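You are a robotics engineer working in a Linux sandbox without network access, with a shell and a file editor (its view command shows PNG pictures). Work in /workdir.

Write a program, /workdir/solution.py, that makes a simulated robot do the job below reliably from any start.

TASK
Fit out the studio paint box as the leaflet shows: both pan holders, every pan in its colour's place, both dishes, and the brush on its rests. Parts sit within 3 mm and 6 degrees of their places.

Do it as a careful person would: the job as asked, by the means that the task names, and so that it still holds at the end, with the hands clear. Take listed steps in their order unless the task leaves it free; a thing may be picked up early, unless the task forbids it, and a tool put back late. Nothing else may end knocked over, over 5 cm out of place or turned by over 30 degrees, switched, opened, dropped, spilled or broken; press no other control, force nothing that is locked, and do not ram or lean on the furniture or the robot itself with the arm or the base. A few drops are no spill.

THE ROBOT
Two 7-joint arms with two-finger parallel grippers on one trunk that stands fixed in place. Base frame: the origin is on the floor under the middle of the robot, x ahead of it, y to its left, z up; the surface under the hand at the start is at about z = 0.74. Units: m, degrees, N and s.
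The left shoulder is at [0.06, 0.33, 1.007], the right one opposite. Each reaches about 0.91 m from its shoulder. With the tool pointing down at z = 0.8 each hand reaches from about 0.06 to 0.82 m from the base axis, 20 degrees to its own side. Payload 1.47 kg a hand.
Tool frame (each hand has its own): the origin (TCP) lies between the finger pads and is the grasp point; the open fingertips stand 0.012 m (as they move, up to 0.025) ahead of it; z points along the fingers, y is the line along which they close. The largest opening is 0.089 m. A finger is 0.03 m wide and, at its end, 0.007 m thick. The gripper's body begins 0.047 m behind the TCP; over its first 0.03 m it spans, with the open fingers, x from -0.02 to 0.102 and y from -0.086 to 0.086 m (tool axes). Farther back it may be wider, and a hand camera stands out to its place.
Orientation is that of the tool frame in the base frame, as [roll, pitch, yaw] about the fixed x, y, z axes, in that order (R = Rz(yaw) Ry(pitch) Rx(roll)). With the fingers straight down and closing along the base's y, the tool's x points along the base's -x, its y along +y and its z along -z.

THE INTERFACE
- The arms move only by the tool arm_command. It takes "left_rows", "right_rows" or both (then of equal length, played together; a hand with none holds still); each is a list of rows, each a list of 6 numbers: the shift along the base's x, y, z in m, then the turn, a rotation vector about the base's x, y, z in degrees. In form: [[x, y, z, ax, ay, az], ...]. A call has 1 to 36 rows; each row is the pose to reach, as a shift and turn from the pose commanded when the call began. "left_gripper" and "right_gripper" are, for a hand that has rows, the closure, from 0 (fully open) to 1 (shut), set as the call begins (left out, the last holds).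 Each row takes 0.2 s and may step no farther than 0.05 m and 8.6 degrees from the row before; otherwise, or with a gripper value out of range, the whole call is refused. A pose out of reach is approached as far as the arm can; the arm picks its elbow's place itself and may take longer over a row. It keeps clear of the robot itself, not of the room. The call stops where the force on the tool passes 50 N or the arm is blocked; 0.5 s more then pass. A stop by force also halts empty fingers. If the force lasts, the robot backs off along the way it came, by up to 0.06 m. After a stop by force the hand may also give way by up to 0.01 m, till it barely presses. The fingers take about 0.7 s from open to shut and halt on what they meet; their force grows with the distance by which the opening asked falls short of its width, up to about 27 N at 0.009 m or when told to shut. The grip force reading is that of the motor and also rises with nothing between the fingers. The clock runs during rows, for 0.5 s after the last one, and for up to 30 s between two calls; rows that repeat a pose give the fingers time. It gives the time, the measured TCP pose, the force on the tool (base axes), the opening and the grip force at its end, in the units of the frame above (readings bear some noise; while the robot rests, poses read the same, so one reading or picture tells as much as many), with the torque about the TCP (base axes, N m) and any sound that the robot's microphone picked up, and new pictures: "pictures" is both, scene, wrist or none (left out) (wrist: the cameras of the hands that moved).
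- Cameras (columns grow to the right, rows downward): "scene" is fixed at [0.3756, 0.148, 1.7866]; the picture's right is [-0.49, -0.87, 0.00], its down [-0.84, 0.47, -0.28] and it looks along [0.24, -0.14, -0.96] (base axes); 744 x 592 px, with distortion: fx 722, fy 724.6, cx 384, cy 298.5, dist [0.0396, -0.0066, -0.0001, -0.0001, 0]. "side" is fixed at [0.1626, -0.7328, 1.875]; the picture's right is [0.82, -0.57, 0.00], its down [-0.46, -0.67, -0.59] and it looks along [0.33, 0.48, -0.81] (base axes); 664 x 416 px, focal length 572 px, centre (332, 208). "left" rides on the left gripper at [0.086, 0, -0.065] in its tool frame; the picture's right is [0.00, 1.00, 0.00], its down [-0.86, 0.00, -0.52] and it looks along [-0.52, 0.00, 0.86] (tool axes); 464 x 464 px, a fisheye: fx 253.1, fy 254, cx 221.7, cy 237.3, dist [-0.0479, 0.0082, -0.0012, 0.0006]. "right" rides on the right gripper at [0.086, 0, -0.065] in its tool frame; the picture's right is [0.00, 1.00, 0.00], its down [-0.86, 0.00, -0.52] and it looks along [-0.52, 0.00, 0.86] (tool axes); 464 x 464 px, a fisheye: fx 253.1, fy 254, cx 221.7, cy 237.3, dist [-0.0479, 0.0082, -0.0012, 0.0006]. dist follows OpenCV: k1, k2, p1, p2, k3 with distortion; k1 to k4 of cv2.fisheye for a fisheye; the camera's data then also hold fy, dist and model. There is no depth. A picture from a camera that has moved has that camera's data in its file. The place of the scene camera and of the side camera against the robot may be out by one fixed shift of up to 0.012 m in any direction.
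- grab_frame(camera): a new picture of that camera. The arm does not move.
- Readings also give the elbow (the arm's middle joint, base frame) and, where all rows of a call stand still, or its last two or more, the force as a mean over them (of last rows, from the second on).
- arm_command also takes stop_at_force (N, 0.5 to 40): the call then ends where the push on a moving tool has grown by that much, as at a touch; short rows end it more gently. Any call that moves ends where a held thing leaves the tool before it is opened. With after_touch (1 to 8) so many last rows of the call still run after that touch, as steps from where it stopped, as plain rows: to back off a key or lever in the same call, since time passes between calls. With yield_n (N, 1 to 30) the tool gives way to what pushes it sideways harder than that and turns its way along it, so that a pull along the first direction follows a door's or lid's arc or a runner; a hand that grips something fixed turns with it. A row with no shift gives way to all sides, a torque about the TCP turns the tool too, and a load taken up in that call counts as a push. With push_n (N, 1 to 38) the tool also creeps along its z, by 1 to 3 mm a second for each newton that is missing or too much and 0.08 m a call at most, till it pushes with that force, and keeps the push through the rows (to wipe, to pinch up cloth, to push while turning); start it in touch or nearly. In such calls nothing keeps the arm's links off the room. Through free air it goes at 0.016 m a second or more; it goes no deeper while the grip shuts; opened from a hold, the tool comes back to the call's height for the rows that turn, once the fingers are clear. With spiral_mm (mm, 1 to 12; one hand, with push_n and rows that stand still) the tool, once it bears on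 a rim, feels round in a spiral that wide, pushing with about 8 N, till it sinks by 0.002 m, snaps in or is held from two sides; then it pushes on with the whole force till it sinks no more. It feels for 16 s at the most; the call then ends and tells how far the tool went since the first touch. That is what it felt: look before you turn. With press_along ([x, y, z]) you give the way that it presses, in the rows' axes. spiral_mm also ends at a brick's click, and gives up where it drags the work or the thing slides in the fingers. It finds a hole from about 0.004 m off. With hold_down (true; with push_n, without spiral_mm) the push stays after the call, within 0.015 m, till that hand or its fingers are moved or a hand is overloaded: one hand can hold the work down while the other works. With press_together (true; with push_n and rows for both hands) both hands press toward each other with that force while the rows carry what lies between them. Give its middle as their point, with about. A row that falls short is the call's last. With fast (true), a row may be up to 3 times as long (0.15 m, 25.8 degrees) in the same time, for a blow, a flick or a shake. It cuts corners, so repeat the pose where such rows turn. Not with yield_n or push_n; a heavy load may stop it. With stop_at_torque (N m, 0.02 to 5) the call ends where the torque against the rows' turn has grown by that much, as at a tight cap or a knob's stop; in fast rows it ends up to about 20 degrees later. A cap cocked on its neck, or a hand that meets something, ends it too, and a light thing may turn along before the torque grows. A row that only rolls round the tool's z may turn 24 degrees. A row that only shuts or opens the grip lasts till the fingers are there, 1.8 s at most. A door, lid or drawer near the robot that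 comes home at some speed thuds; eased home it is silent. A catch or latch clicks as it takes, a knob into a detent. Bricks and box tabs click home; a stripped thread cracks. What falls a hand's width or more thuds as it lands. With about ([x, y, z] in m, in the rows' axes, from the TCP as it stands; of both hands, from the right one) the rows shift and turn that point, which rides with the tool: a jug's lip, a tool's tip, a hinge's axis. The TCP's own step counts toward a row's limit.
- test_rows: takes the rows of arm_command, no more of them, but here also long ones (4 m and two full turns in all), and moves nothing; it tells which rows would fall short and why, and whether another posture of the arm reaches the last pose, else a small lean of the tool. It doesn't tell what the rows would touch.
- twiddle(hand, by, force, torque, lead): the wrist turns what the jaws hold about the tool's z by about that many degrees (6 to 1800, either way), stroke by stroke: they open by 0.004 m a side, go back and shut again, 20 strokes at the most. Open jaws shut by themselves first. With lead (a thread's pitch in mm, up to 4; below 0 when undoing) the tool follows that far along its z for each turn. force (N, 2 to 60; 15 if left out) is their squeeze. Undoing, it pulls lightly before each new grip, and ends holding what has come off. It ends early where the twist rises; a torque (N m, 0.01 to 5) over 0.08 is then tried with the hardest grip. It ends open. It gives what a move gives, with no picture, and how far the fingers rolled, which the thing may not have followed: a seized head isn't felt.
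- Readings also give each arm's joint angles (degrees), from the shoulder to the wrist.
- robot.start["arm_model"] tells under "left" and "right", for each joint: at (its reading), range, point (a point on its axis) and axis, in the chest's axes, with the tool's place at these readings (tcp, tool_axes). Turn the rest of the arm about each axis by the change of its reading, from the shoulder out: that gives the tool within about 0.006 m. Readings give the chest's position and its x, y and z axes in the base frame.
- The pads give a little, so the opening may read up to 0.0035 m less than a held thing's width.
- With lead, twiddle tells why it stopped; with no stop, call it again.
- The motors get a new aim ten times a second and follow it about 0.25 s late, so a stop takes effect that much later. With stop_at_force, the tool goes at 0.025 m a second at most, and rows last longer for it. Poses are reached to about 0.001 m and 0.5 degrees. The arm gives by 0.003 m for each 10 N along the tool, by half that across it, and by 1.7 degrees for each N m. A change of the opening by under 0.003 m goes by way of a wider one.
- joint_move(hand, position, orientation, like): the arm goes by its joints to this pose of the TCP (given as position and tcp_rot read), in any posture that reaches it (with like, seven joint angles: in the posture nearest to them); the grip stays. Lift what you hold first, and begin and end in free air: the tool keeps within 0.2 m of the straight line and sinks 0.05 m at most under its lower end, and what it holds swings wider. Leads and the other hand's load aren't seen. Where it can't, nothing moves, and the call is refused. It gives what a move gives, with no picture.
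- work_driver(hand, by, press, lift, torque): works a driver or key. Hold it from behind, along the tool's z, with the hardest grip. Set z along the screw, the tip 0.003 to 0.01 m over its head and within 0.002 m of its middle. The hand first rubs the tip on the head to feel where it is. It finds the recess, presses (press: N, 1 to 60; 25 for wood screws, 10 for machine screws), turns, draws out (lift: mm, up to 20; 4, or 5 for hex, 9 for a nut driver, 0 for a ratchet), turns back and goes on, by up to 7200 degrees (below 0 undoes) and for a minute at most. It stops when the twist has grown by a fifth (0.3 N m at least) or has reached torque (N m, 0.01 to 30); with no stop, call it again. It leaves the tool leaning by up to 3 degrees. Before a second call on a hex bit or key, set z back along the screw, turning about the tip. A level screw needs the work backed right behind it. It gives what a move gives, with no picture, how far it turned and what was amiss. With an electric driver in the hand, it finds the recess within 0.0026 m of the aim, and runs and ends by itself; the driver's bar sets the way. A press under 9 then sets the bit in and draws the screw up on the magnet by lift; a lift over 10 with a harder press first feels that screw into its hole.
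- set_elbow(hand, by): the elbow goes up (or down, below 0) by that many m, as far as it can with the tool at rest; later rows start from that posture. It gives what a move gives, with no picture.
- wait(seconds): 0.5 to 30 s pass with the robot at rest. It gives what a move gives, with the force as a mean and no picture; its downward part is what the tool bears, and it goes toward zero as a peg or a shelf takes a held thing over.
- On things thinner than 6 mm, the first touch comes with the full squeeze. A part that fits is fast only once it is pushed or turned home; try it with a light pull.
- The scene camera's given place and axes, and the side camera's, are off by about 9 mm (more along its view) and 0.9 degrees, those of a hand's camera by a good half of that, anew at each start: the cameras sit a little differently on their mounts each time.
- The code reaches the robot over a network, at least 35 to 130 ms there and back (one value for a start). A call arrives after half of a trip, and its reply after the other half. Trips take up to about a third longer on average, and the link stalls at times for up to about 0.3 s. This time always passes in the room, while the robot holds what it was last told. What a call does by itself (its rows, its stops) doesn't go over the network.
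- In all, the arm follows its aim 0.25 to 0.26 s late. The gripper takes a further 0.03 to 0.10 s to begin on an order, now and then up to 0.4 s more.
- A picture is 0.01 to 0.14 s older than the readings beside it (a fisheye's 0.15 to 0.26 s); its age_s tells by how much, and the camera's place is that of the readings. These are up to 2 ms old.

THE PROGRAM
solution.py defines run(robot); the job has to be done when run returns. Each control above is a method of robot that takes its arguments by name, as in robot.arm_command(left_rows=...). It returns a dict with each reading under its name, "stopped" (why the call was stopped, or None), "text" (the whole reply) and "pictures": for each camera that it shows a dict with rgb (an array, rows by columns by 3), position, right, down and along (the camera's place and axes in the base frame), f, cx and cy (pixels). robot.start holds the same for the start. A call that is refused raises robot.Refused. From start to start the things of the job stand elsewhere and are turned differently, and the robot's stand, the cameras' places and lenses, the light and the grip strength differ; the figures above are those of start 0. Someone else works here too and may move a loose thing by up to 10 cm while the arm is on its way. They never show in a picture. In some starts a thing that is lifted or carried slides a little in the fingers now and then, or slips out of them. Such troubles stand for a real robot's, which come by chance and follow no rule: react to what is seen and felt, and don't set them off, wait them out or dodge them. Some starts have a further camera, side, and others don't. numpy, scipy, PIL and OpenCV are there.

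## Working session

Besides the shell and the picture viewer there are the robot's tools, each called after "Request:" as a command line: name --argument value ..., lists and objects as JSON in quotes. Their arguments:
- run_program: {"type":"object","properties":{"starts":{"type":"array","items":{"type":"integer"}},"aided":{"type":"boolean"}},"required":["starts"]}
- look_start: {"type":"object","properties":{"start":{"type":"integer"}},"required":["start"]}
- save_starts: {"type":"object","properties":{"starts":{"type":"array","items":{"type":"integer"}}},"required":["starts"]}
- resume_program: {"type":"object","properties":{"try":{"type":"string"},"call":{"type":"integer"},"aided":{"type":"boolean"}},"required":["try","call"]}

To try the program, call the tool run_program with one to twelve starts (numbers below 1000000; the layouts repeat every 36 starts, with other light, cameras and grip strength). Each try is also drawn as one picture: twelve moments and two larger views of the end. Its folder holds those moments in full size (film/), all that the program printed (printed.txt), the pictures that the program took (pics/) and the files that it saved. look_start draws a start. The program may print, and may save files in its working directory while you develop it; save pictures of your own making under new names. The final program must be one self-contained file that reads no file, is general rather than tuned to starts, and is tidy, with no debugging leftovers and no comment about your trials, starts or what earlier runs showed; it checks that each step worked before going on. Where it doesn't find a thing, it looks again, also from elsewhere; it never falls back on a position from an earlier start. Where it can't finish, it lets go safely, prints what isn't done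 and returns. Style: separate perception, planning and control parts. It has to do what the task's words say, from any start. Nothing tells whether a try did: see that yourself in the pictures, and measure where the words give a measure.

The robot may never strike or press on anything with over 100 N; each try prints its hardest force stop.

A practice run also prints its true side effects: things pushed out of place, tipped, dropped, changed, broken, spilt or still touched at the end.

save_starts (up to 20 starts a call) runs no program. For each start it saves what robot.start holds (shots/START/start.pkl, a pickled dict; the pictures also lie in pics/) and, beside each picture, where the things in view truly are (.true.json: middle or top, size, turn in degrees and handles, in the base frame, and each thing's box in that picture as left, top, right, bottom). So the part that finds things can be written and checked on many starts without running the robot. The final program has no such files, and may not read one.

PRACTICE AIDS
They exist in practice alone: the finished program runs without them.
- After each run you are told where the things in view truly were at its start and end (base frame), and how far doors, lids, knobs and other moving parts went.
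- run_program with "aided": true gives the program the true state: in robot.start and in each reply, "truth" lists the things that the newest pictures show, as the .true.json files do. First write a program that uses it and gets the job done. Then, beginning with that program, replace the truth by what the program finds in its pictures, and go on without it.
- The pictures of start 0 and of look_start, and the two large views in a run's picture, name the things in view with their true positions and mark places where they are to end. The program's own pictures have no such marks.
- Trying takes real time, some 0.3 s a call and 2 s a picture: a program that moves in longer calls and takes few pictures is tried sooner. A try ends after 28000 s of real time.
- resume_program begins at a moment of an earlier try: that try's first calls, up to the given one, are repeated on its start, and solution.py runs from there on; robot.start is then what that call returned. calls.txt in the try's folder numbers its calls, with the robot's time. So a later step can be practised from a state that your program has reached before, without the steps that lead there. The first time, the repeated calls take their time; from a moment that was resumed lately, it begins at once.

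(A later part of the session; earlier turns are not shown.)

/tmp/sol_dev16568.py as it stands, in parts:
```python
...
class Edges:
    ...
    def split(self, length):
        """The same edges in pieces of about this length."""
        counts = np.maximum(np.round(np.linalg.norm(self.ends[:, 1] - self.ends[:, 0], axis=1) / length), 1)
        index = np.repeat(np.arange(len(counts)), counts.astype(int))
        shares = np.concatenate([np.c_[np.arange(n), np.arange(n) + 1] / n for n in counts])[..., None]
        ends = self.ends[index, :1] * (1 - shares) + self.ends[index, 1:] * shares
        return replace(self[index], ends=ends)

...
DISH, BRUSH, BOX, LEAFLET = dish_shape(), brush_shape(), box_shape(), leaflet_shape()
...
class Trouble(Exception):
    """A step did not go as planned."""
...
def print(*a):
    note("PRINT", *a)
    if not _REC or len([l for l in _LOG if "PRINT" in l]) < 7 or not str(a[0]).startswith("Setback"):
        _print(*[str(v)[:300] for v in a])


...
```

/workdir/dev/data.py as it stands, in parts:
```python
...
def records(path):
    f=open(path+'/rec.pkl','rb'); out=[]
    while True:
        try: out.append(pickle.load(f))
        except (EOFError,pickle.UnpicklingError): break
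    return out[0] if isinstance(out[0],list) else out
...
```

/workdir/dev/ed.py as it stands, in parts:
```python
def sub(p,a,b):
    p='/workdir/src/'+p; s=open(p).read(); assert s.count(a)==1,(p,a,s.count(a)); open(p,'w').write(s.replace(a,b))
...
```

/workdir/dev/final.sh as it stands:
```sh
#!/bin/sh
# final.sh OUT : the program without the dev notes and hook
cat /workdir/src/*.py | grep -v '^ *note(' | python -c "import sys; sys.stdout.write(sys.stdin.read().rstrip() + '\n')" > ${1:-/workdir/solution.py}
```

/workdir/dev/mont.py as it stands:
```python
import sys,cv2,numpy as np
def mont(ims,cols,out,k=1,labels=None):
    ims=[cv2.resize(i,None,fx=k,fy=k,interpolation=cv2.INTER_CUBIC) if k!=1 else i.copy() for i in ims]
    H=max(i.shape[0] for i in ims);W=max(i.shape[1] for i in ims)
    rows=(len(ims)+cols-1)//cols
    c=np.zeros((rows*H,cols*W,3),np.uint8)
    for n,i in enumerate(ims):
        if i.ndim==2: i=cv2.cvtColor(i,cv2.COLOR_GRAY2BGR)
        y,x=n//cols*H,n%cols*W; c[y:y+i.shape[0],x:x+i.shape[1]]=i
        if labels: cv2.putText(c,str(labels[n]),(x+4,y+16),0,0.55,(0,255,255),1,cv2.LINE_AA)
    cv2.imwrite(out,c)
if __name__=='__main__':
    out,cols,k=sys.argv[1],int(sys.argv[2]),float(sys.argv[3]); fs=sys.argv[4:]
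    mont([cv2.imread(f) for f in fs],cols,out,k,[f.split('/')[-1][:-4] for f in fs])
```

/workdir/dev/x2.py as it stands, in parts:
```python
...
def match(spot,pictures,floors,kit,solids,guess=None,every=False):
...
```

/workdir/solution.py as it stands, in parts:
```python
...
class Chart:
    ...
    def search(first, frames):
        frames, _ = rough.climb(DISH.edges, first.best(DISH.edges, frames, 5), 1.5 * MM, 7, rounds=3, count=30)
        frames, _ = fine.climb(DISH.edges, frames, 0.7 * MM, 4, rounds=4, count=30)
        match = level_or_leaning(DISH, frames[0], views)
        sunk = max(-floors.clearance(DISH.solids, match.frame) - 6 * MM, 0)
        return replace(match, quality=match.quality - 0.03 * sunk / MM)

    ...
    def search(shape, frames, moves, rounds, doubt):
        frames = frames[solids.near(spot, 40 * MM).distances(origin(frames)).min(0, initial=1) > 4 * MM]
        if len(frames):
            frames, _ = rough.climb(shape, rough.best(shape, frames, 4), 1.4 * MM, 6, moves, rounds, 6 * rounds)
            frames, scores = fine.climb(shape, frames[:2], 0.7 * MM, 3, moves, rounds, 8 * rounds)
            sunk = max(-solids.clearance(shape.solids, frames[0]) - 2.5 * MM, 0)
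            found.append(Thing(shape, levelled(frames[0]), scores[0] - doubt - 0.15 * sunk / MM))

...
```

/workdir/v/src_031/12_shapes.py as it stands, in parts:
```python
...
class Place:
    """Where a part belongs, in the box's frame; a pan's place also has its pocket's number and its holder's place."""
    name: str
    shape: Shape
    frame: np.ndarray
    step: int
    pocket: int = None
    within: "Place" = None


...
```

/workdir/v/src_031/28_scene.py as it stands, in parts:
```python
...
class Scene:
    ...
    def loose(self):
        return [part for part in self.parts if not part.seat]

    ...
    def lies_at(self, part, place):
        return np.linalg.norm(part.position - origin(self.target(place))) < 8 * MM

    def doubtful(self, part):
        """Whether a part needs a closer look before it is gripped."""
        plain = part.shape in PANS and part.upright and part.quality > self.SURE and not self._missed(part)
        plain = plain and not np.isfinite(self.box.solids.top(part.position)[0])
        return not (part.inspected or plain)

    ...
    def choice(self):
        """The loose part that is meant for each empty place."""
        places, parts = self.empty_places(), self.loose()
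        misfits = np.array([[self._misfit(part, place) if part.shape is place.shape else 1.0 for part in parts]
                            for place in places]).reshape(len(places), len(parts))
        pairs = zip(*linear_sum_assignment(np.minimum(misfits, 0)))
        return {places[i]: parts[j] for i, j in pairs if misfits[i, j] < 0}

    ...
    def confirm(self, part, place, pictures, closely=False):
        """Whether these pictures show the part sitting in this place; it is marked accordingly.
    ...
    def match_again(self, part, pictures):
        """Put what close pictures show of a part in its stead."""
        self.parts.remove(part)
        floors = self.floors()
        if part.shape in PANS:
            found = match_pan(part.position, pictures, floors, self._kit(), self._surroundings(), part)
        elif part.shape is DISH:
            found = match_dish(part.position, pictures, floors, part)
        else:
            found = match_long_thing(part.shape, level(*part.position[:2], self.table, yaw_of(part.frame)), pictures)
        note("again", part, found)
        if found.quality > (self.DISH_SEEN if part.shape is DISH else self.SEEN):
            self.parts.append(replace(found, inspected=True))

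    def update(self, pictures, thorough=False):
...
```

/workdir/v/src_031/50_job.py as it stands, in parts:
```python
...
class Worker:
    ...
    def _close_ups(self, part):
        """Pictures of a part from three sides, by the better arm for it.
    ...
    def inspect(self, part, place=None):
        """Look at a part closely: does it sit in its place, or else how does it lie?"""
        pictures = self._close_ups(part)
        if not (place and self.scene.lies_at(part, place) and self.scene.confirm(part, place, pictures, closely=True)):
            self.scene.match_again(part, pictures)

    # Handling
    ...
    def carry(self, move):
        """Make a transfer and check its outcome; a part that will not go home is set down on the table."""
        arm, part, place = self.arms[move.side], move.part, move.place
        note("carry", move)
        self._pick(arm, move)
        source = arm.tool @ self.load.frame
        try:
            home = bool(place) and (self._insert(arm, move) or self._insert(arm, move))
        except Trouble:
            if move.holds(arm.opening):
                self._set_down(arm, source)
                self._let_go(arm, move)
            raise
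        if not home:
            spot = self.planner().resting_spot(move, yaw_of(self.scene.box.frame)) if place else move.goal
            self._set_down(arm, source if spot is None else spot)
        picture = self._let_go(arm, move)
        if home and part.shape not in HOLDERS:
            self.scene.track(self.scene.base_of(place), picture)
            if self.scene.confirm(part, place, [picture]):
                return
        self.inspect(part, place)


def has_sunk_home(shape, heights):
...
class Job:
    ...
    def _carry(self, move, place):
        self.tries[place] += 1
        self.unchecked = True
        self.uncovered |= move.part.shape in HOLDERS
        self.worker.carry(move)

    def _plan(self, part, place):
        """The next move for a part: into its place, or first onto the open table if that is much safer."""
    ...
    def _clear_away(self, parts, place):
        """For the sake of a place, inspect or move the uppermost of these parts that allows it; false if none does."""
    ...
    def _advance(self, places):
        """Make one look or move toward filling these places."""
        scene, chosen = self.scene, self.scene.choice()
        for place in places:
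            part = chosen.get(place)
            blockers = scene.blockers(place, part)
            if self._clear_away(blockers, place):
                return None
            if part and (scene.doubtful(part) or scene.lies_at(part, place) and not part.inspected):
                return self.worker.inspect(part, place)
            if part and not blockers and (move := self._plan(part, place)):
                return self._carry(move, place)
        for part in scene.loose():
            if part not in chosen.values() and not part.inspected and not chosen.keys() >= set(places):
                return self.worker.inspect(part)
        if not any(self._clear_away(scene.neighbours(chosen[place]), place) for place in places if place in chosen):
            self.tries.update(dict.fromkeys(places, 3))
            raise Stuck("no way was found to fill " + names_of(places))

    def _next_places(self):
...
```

View /workdir/v/m.png

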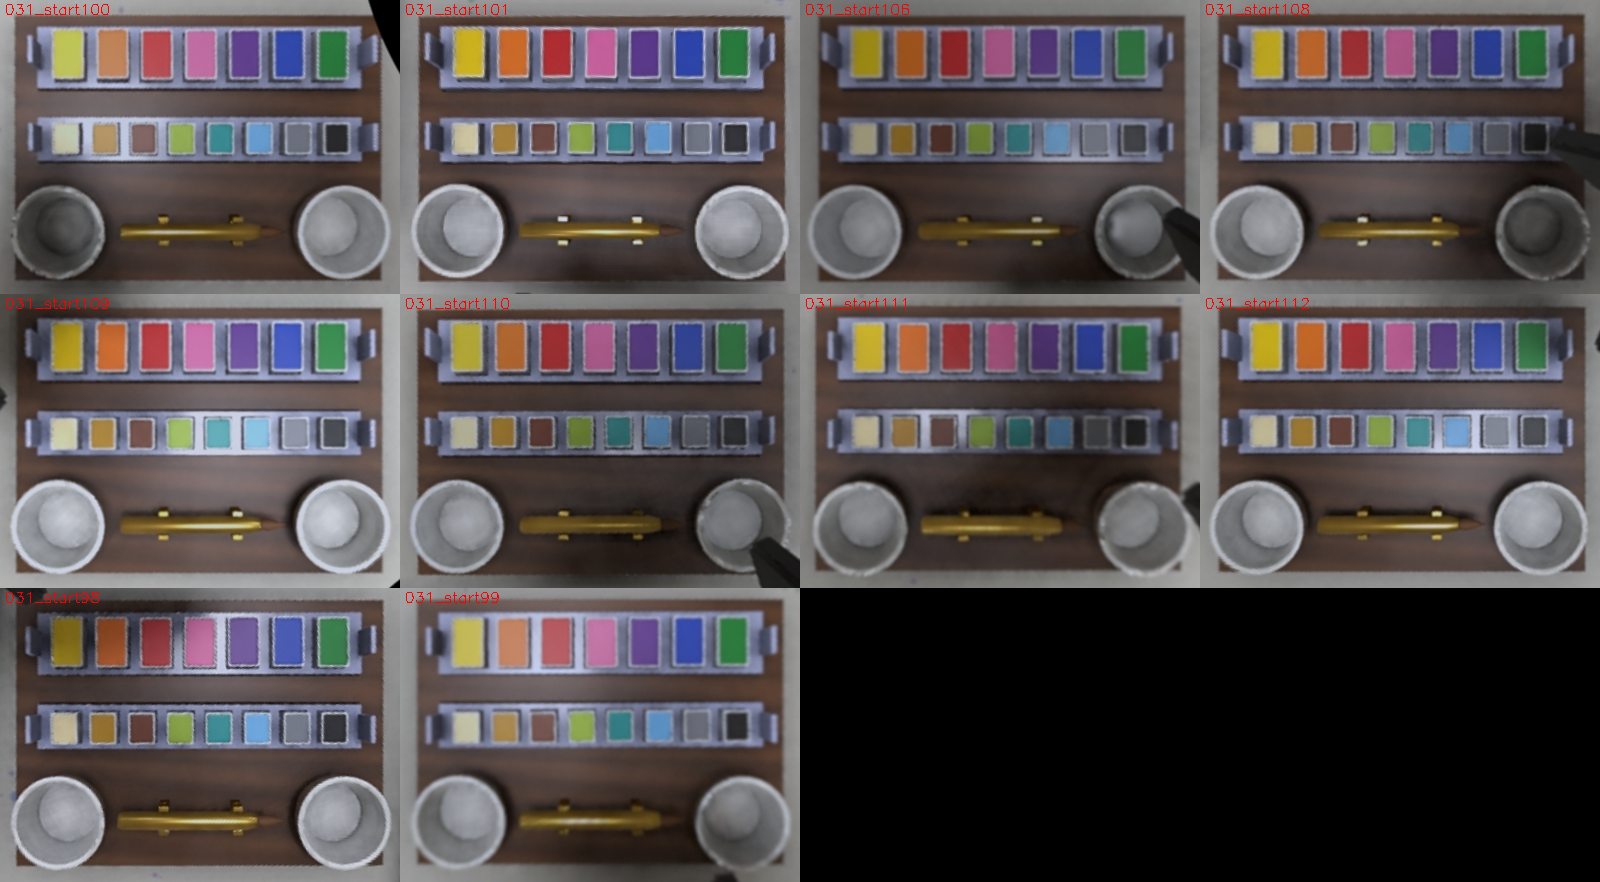

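```bash
cd /workdir; awk '$1>=300 && $1<=319' runs/031_start101/log.txt | grep -v paint | cut -c1-180; echo; awk '$1>=104 && $1<=230' runs/031_start112/log.txt | grep -v 'paint\|^   \| tint ' | cut -c1-180 | grep -v 'track full pan \[' | head -75; cd dev; python - <<'EOF'
from data import *
R=records('/workdir/runs/031_start101')
for n in range(308,316):
    name,kw,rep=R[n]
    print(n,name,{k:(len(v) if isinstance(v,list) and k.endswith('rows') else v) for k,v in kw.items()},rep.get('stopped'),[ (rep[h+'_position'],rep[h+'_gripper_width'],rep[h+'_ft_force']) for h in ('left','right') if h+'_rows' in kw], [l for l in rep['text'].split('\n') if 'sound' in l or 'thud' in l])
EOF
```

```text
300 track half pan holder [0.1 -0.0 0.0|0.0 0.0 0.1] 0.80
300 tint half pan 5 [0.34 0.45 0.39 0.37 0.08 0.18 0.24 0.23]
300 confirm half pan 5 True 1 [-0.2 0.3 0.0|0.0 0.0 -0.5] 0.91
300 carry right <half pan 708.6,-159.8,744.0 y125 l0 q0.93> -> half pan 6 w19/33 lean0 cost0.11 tip[3. 0. 0.]
301 track half pan [-1.1 1.3 0.0|0.0 0.0 0.9] 0.84
303 held [-0.0 -0.0 0.2|-0.0 -0.2 0.0] 19.10
304 track half pan holder [-0.1 0.7 0.0|0.0 0.0 -0.0] 0.87
306 insert [-0.3 0.3 0.1|-0.1 0.1 -0.1]
308 track half pan holder [-0.2 0.3 0.0|0.0 0.0 0.0] 0.82
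308 tint half pan 6 [0.26 0.39 0.32 0.36 0.11 0.05 0.15 0.19]
308 confirm half pan 6 True 1 [0.2 0.4 0.0|0.0 0.0 0.5] 0.82
308 carry right <half pan 850.2,-358.8,744.0 y57 l0 q0.89> -> aside[400.0 0.0 747.5|11.8 11.8 89.6] w16/30 lean24 cost1.23 tip[-3.  -0.   1.5]
309 track half pan [-0.2 0.4 0.0|0.0 0.0 -1.4] 0.94
311 held [-0.3 0.0 0.3|0.0 0.1 -0.0] 15.80
318 again <half pan 400.4,0.6,789.8 y90 l15 q0.89> <full pan 389.8,-11.1,744.0 y59 l0 q0.06>
318 carry right <half pan 500.4,-444.5,744.0 y176 l0 q0.89> -> aside[400.0 0.0 745.2|0.0 0.0 -89.8] w16/30 lean6 cost0.34 tip[ 3.  -0.   1.5]

106 held [0.5 0.0 1.6|0.0 -0.1 -0.0] 30.10
107 track full pan holder [-0.3 0.1 0.0|0.0 0.0 0.0] 0.78
109 insert [1.3 0.3 -3.8|0.0 -0.1 -0.2]
110 scrub [-0.6 0.1 0.2|-0.0 -0.0 0.3]
112 track full pan holder [0.2 -0.7 0.0|0.0 0.0 -0.0] 0.86
112 confirm full pan 2 True 1 [0.3 -0.2 0.0|0.0 0.0 -0.7] 1.02
112 carry left <full pan 922.6,227.2,744.2 y50 l0 q0.90> -> aside[430.0 90.0 749.1|15.0 0.2 1.6] w19/44 lean42 cost8.13 tip[-3. -0.  6.]
115 held [-0.5 -0.0 1.6|-0.0 -0.3 0.0] 19.80
123 again <full pan 429.9,90.5,746.5 y2 l15 q0.90> <full pan 441.2,100.0,744.2 y16 l0 q0.01>
123 carry left <full pan 670.8,172.1,753.2 y1 l0 q0.96> -> full pan 4 w19/33 lean0 cost0.37 tip[ 0.  -0.   1.5]
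126 held [0.9 -0.0 0.3|-0.0 0.2 -0.0] 19.00
127 track full pan holder [0.3 1.0 0.0|0.0 0.0 0.1] 0.80
129 insert [0.9 -0.3 -1.2|-0.0 -0.0 -0.1]
131 track full pan holder [0.1 -1.1 0.0|0.0 0.0 0.0] 0.84
131 confirm full pan 4 True 1 [-0.0 0.4 0.0|0.0 0.0 0.1] 1.05
131 carry left <full pan 652.1,99.7,753.2 y78 l0 q0.92> -> full pan 5 w30/44 lean0 cost0.40 tip[3. 0. 0.]
134 held [-0.6 -0.0 0.6|0.0 -0.0 0.0] 29.80
135 track full pan holder [-0.7 -0.5 0.0|0.0 0.0 -0.1] 0.77
137 insert [0.1 0.4 -0.3|-0.0 0.2 0.1]
139 track full pan holder [0.2 -0.0 0.0|0.0 0.0 0.0] 0.75
139 confirm full pan 5 True 1 [0.3 0.4 0.0|0.0 0.0 0.2] 1.06
139 carry right <full pan 776.1,-40.9,744.2 y134 l0 q0.94> -> aside[400.0 90.0 749.1|0.3 -23.3 -176.8] w19/33 lean18 cost0.80 tip[-3. -0.  0.]
143 held [-2.0 0.0 -1.2|0.0 -0.0 0.0] 19.20
151 again <full pan 401.4,90.9,751.5 y-178 l15 q0.94> <full pan 402.7,88.7,744.2 y-1 l0 q0.95>
151 carry right <full pan 402.7,88.7,744.2 y-1 l0 q0.95> -> full pan 6 w30/44 lean0 cost0.24 tip[ 3. -0.  0.]
153 PRINT Setback: the hand met something on its way down to the full pan.
175 box box [-0.6 1.0 0.0|0.0 0.0 0.1] 0.97
175 confirm full pan holder True 5 [-0.1 0.5 0.0|0.0 0.0 0.0] 0.90
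175 confirm half pan holder True 5 [0.1 0.5 0.0|0.0 0.0 -0.0] 0.96
175 confirm full pan 1 True 5 [0.1 0.1 0.0|0.0 0.0 0.4] 0.81
175 confirm full pan 2 True 5 [-0.1 -0.0 0.0|0.0 0.0 0.5] 0.93
175 confirm full pan 4 True 5 [-0.5 0.6 0.0|0.0 0.0 0.4] 0.79
175 confirm full pan 5 True 5 [-0.1 0.6 0.0|0.0 0.0 0.2] 0.92
175 scene 
175 carry left <full pan 423.0,76.9,744.2 y166 l0 q0.91> -> aside[490.0 90.0 745.4|-0.0 -0.0 -178.3] w30/44 lean0 cost0.14 tip[-6.  0.  0.]
179 held [-0.9 -0.0 -0.1|-0.0 -0.2 -0.0] 30.30
187 again <full pan 490.1,91.1,744.4 y-178 l0 q0.91> <full pan 491.3,91.2,744.2 y1 l0 q0.93>
187 carry right <full pan 491.3,91.2,744.2 y1 l0 q0.93> -> full pan 3 w30/44 lean0 cost0.67 tip[ 0. -0.  0.]
192 held [1.7 -0.0 -0.9|-0.0 -0.0 -0.0] 30.00
193 track full pan holder [-0.8 0.1 0.0|0.0 0.0 -0.0] 0.86
195 insert [-0.8 0.2 -5.8|0.1 -0.1 0.0]
196 scrub [0.1 0.5 -4.1|-0.1 0.1 0.0]
197 scrub [-0.3 0.0 -3.4|-0.1 0.0 -0.1]
198 scrub [-0.1 0.4 -1.6|-0.1 -0.2 0.1]
200 track full pan holder [-0.0 0.2 0.0|0.0 0.0 -0.1] 0.78
200 confirm full pan 3 True 1 [0.3 0.2 0.0|0.0 0.0 0.7] 0.88
200 carry right <full pan 402.5,88.8,744.2 y-2 l0 q0.86> -> full pan 6 w30/44 lean6 cost1.12 tip[12.  0. -0.]
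203 held [-0.0 -0.0 0.9|-0.0 0.0 0.0] 29.90
204 track full pan holder [0.1 0.2 0.0|0.0 0.0 0.1] 0.72
206 insert [-0.1 -0.5 0.2|0.1 0.0 -0.0]
208 track full pan holder [-0.1 0.2 0.0|0.0 0.0 -0.1] 0.73
208 confirm full pan 6 True 1 [0.1 -0.3 0.0|0.0 0.0 0.6] 1.07
208 carry left <full pan 607.0,372.4,744.2 y4 l0 q1.00> -> full pan 7 w30/44 lean0 cost0.41 tip[ 3. -0.  0.]
212 held [0.6 0.0 0.7|0.0 0.1 -0.0] 30.20
213 track full pan holder [0.2 -0.1 0.0|0.0 0.0 -0.1] 0.77
215 insert [0.7 -0.4 0.2|-0.2 0.0 0.0]
217 track full pan holder [0.2 -0.1 0.0|0.0 0.0 -0.0] 0.78
217 confirm full pan 7 True 1 [-0.6 -0.2 0.0|0.0 0.0 0.4] 1.07
217 carry right <half pan 491.0,-244.4,744.2 y59 l0 q0.81> -> half pan 1 w19/33 lean0 cost0.11 tip[ 3. -0.  0.]
219 track half pan [-0.8 -0.5 0.0|0.0 0.0 -0.8] 0.83
221 held [-0.8 -0.0 -2.2|-0.0 0.2 -0.0] 19.40
222 track half pan holder [-0.3 -0.5 0.0|0.0 0.0 0.3] 0.86
224 insert [0.1 -0.8 -1.7|-0.1 -0.0 0.1]
226 track half pan holder [0.1 0.2 0.0|0.0 0.0 -0.0] 0.93
226 confirm half pan 1 True 1 [0.3 0.0 0.0|0.0 0.0 -1.0] 0.77
229 again <half pan 743.4,-184.6,747.2 y90 l90 q0.66> <half pan 743.1,-184.8,747.2 y90 l90 q0.61>
229 carry right <half pan 743.1,-184.8,747.2 y90 l90 q0.61> -> aside[430.0 90.0 748.7|-0.4 30.0 1.7] w19/36 lean32 cost5.18 tip[ 6. -0.  3.]
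230 track half pan [-0.4 -2.0 0.0|0.0 -0.0 1.4] 0.80
308 arm_command {'pictures': 'wrist', 'right_rows': 6} None [([0.5754, -0.0876, 0.8316], 0.0329, [-0.2, 0.0, -0.1])] []
309 arm_command {'pictures': 'wrist', 'right_rows': 22, 'right_gripper': 0.6559523809523808} None [([0.8425, -0.3525, 0.8123], 0.0306, [0.3, -0.1, -1.2])] []
310 arm_command {'stop_at_force': 3.0, 'right_rows': 6} None [([0.8428, -0.3538, 0.7705], 0.0306, [0.5, -0.3, 0.5])] []
311 arm_command {'right_rows': 1, 'right_gripper': 1.0} None [([0.8431, -0.3543, 0.7701], 0.0158, [-1.2, 0.3, -0.2])] []
312 arm_command {'pictures': 'none', 'right_rows': 16} None [([0.3995, 0.001, 0.8173], 0.0, [-0.5, -0.4, 0.3])] []
313 arm_command {'stop_at_force': 3.0, 'right_rows': 6} stopped in row 1 (right hand): the held thing left the tool; the commanded pose is now the measured one [([0.3994, 0.0006, 0.8171], 0.0, [-0.4, 0.2, 0.1])] []
314 arm_command {'right_rows': 1, 'right_gripper': 0.6559523809523808} None [([0.3994, 0.0006, 0.817], 0.0308, [-0.2, -0.8, -0.7])] []
315 arm_command {'pictures': 'wrist', 'right_rows': 6} None [([0.4, 0.0012, 0.8598], 0.0308, [-0.7, -0.2, 0.1])] []
```

```bash
cd /workdir/dev; python - <<'EOF'
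from ed import *
sub('50_job.py','''        """Look at a part closely: does it sit in its place, or else how does it lie?"""
        pictures = self._close_ups(part)
        if not (place and self.scene.lies_at(part, place) and self.scene.confirm(part, place, pictures, closely=True)):
            self.scene.match_again(part, pictures)
''','''        """Look at a part closely: does it sit in its place, or else how does it lie? False if it isn't there."""
        pictures = self._close_ups(part)
        sits = place and self.scene.lies_at(part, place) and self.scene.confirm(part, place, pictures, closely=True)
        return sits or self.scene.match_again(part, pictures)
''')
sub('50_job.py','''                return
        self.inspect(part, place)
''','''                return
        if not self.inspect(part, place):
            raise Trouble(f"the {part.shape.name} is not where it was let go")
''')
sub('28_scene.py','''        """Put what close pictures show of a part in its stead."""''','''        """Put what close pictures show of a part in its stead; false if they show none."""''')
sub('28_scene.py','''        if found.quality > (self.DISH_SEEN if part.shape is DISH else self.SEEN):
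            self.parts.append(replace(found, inspected=True))
''','''        seen = found.quality > (self.DISH_SEEN if part.shape is DISH else self.SEEN)
        if seen:
            self.parts.append(replace(found, inspected=True))
        return seen
''')
sub('50_job.py','''        """Make one look or move toward filling these places."""
        scene, chosen = self.scene, self.scene.choice()
        for place in places:
            part = chosen.get(place)
            blockers = scene.blockers(place, part)
            if self._clear_away(blockers, place):
                return None
            if part and (scene.doubtful(part) or scene.lies_at(part, place) and not part.inspected):
                return self.worker.inspect(part, place)
            if part and not blockers and (move := self._plan(part, place)):
                return self._carry(move, place)
        for part in scene.loose():
            if part not in chosen.values() and not part.inspected and not chosen.keys() >= set(places):
                return self.worker.inspect(part)
''','''        """Make one look or move toward filling these places."""
        scene, chosen = self.scene, self.scene.choice()
        for place in places:
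            part = chosen.get(place)
            blockers = scene.blockers(place, part)
            if self._clear_away(blockers, place):
                return
            if part and (scene.doubtful(part) or scene.lies_at(part, place) and not part.inspected):
                self.worker.inspect(part, place)
                return
            if part and not blockers and (move := self._plan(part, place)):
                self._carry(move, place)
                return
        for part in scene.loose():
            if part not in chosen.values() and not part.inspected and not chosen.keys() >= set(places):
                self.worker.inspect(part)
                return
''')
EOF
cd ..; python - <<'EOF'
# how often did a look after letting go find nothing, in the recorded runs?
import glob,re
n=0;t=0
for f in sorted(glob.glob('/workdir/runs/0[23]*/log.txt')):
    L=[l for l in open(f) if re.match(r'\d+ (carry|again|PRINT|scene|confirm)',l)]; t+=1
    for a,b in zip(L,L[1:]):
        if (' carry ' in a or 'confirm' in a and 'False' in a) and ' again ' in b:
            m=re.findall(r'<([a-z ]+) [^>]* q([-\d.]+)',b)
            if float(m[1][1])<=(0.42 if m[0][0]=='dish' else 0.3) and (' aside' in a or 'False' in a): n+=1; print(f.split('/')[-2],b.strip()[:130])
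print(n,t)
EOF
```

```text
020_start14 173 again <full pan 400.5,-0.4,750.1 y-169 l102 q1.04> <full pan 409.1,12.9,743.5 y55 l0 q0.04>
020_start16 200 again <full pan 400.2,-0.1,788.3 y89 l0 q0.90> <full pan 402.7,3.7,743.7 y118 l0 q0.05>
020_start19 290 again <half pan 559.7,185.8,761.4 y-92 l0 q0.50> <half pan 559.7,185.8,761.4 y0 l0 q0.00>
020_start19 294 again <half pan 558.6,162.8,761.4 y-90 l0 q0.50> <half pan 558.6,162.8,761.4 y0 l0 q0.00>
020_start8 208 again <full pan 369.7,1.0,751.3 y81 l102 q0.96> <full pan 359.2,-11.3,743.4 y117 l0 q0.02>
021_start17 132 again <full pan 339.8,-0.4,755.5 y-163 l102 q1.04> <half pan 340.4,3.3,746.9 y-77 l90 q0.12>
031_start101 318 again <half pan 400.4,0.6,789.8 y90 l15 q0.89> <full pan 389.8,-11.1,744.0 y59 l0 q0.06>
031_start112 123 again <full pan 429.9,90.5,746.5 y2 l15 q0.90> <full pan 441.2,100.0,744.2 y16 l0 q0.01>
8 81
```

```bash
cd /workdir; cp -r src v/src_032; sh dev/final.sh /workdir/solution.py; cp solution.py v/final_032.py; python - <<'EOF'
import ast,re,collections
s=open('/workdir/solution.py').read(); t=ast.parse(s)
print('lines',s.count('\n'),'longest',max(len(l) for l in s.split('\n')))
words=collections.Counter(re.findall(r'[A-Za-z_]\w*',s))
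defs=[]
for n in ast.walk(t):
    if isinstance(n,(ast.FunctionDef,ast.ClassDef)): defs.append(n.name)
    elif isinstance(n,ast.Name) and isinstance(n.ctx,ast.Store): defs.append(n.id)
    elif isinstance(n,ast.Attribute) and isinstance(n.ctx,ast.Store): defs.append(n.attr)
    elif isinstance(n,ast.alias): defs.append(n.asname or n.name)
print('once only',sorted({d for d in defs if words[d]<2}))
for f in ast.walk(t):
    if isinstance(f,ast.FunctionDef):
        st={n.id for n in ast.walk(f) if isinstance(n,ast.Name) and isinstance(n.ctx,ast.Store)}|{a.arg for a in f.args.args}
        ld={n.id for n in ast.walk(f) if isinstance(n,ast.Name) and isinstance(n.ctx,ast.Load)}
        u=st-ld-{'_','self','cls'}
        if u: print('unused in',f.name,u)
print([l for l in s.split('\n') if re.search(r'\bnote\(|open\(|pickle|truth|debug|TODO|start \d|trial',l)])
print([l.strip() for l in s.split('\n') if '#' in l and '----' not in l])
import importlib.util
spec=importlib.util.spec_from_file_location('x','/workdir/solution.py'); m=importlib.util.module_from_spec(spec); spec.loader.exec_module(m); print(m.run)
EOF
```

```text
lines 2373 longest 120
once only ['__len__', '__post_init__']
[]
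['# Geometry', '# Known shapes: the hand', '# Known shapes: the kit and its surroundings (drawn in mm)', '# Perception: the hand cameras', "# Perception: matching a shape's edges to pictures", '# Perception: the large things, found by their colours', '# Perception: pans and dishes, found where a small patch of even colour has a closed border', '# Perception: the scene as a whole', 'if thing.shape is BRUSH:  # One view along the brush tells little of where its ends are.', '# Planning: what the arms can reach', '# Planning: grips', '# Planning: transfers, routes and viewpoints', '# Control', '# The job: getting about, looking and handling', '# Getting about', 'arm.set_opening(opening)  # A narrower hand may get through.', '# Looking', '# Handling', '# The job: deciding what to do next', 'except Exception as trouble:  # Whatever the fault, the hand has to let go and the work may still be saved.']
Traceback (most recent call last):
  File "<stdin>", line 21, in <module>
  File "<frozen importlib._bootstrap_external>", line 1023, in exec_module
  File "<frozen importlib._bootstrap>", line 488, in _call_with_frames_removed
  File "/workdir/solution.py", line 438, in <module>
    @dataclass(eq=False)
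     ~~~~~~~~~^^^^^^^^^^
    return _process_class(cls, init, repr, eq, order, unsafe_hash,
                          frozen, match_args, kw_only, slots,
                          weakref_slot)
    and _is_type(type, cls, dataclasses, dataclasses.KW_ONLY,
        ~~~~~~~~^^^^^^^^^^^^^^^^^^^^^^^^^^^^^^^^^^^^^^^^^^^^^
                 _is_kw_only))):
                 ^^^^^^^^^^^^
    ns = sys.modules.get(cls.__module__).__dict__
         ^^^^^^^^^^^^^^^^^^^^^^^^^^^^^^^^^^^^^^^^
AttributeError: 'NoneType' object has no attribute '__dict__'. Did you mean: '__dir__'?
```

```bash
cd /workdir/dev; python - <<'EOF'
from ed import *
sub('12_shapes.py','''    within: "Place" = None''','''    within: object = None''')
EOF
cd /workdir; rm -r v/src_032; cp -r src v/src_032; sh dev/final.sh /workdir/solution.py; cp solution.py v/final_032.py; python - <<'EOF'
import importlib.util, runpy
spec=importlib.util.spec_from_file_location('x','/workdir/solution.py'); m=importlib.util.module_from_spec(spec); spec.loader.exec_module(m); print(m.run)
ns={}; exec(compile(open('/workdir/solution.py').read(),'s','exec'),ns); print(ns['run'])
print(runpy.run_path('/workdir/solution.py')['run'])
EOF
grep -c 'note(' solution.py; md5sum solution.py
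```

```text
<function run at 0x7fcbebcd7a60>
<function run at 0x7fcbe9a69300>
<function run at 0x7fcbe9aa5b20>
0
cad77927d043ff73214c7dfaebc4b881  solution.py
```

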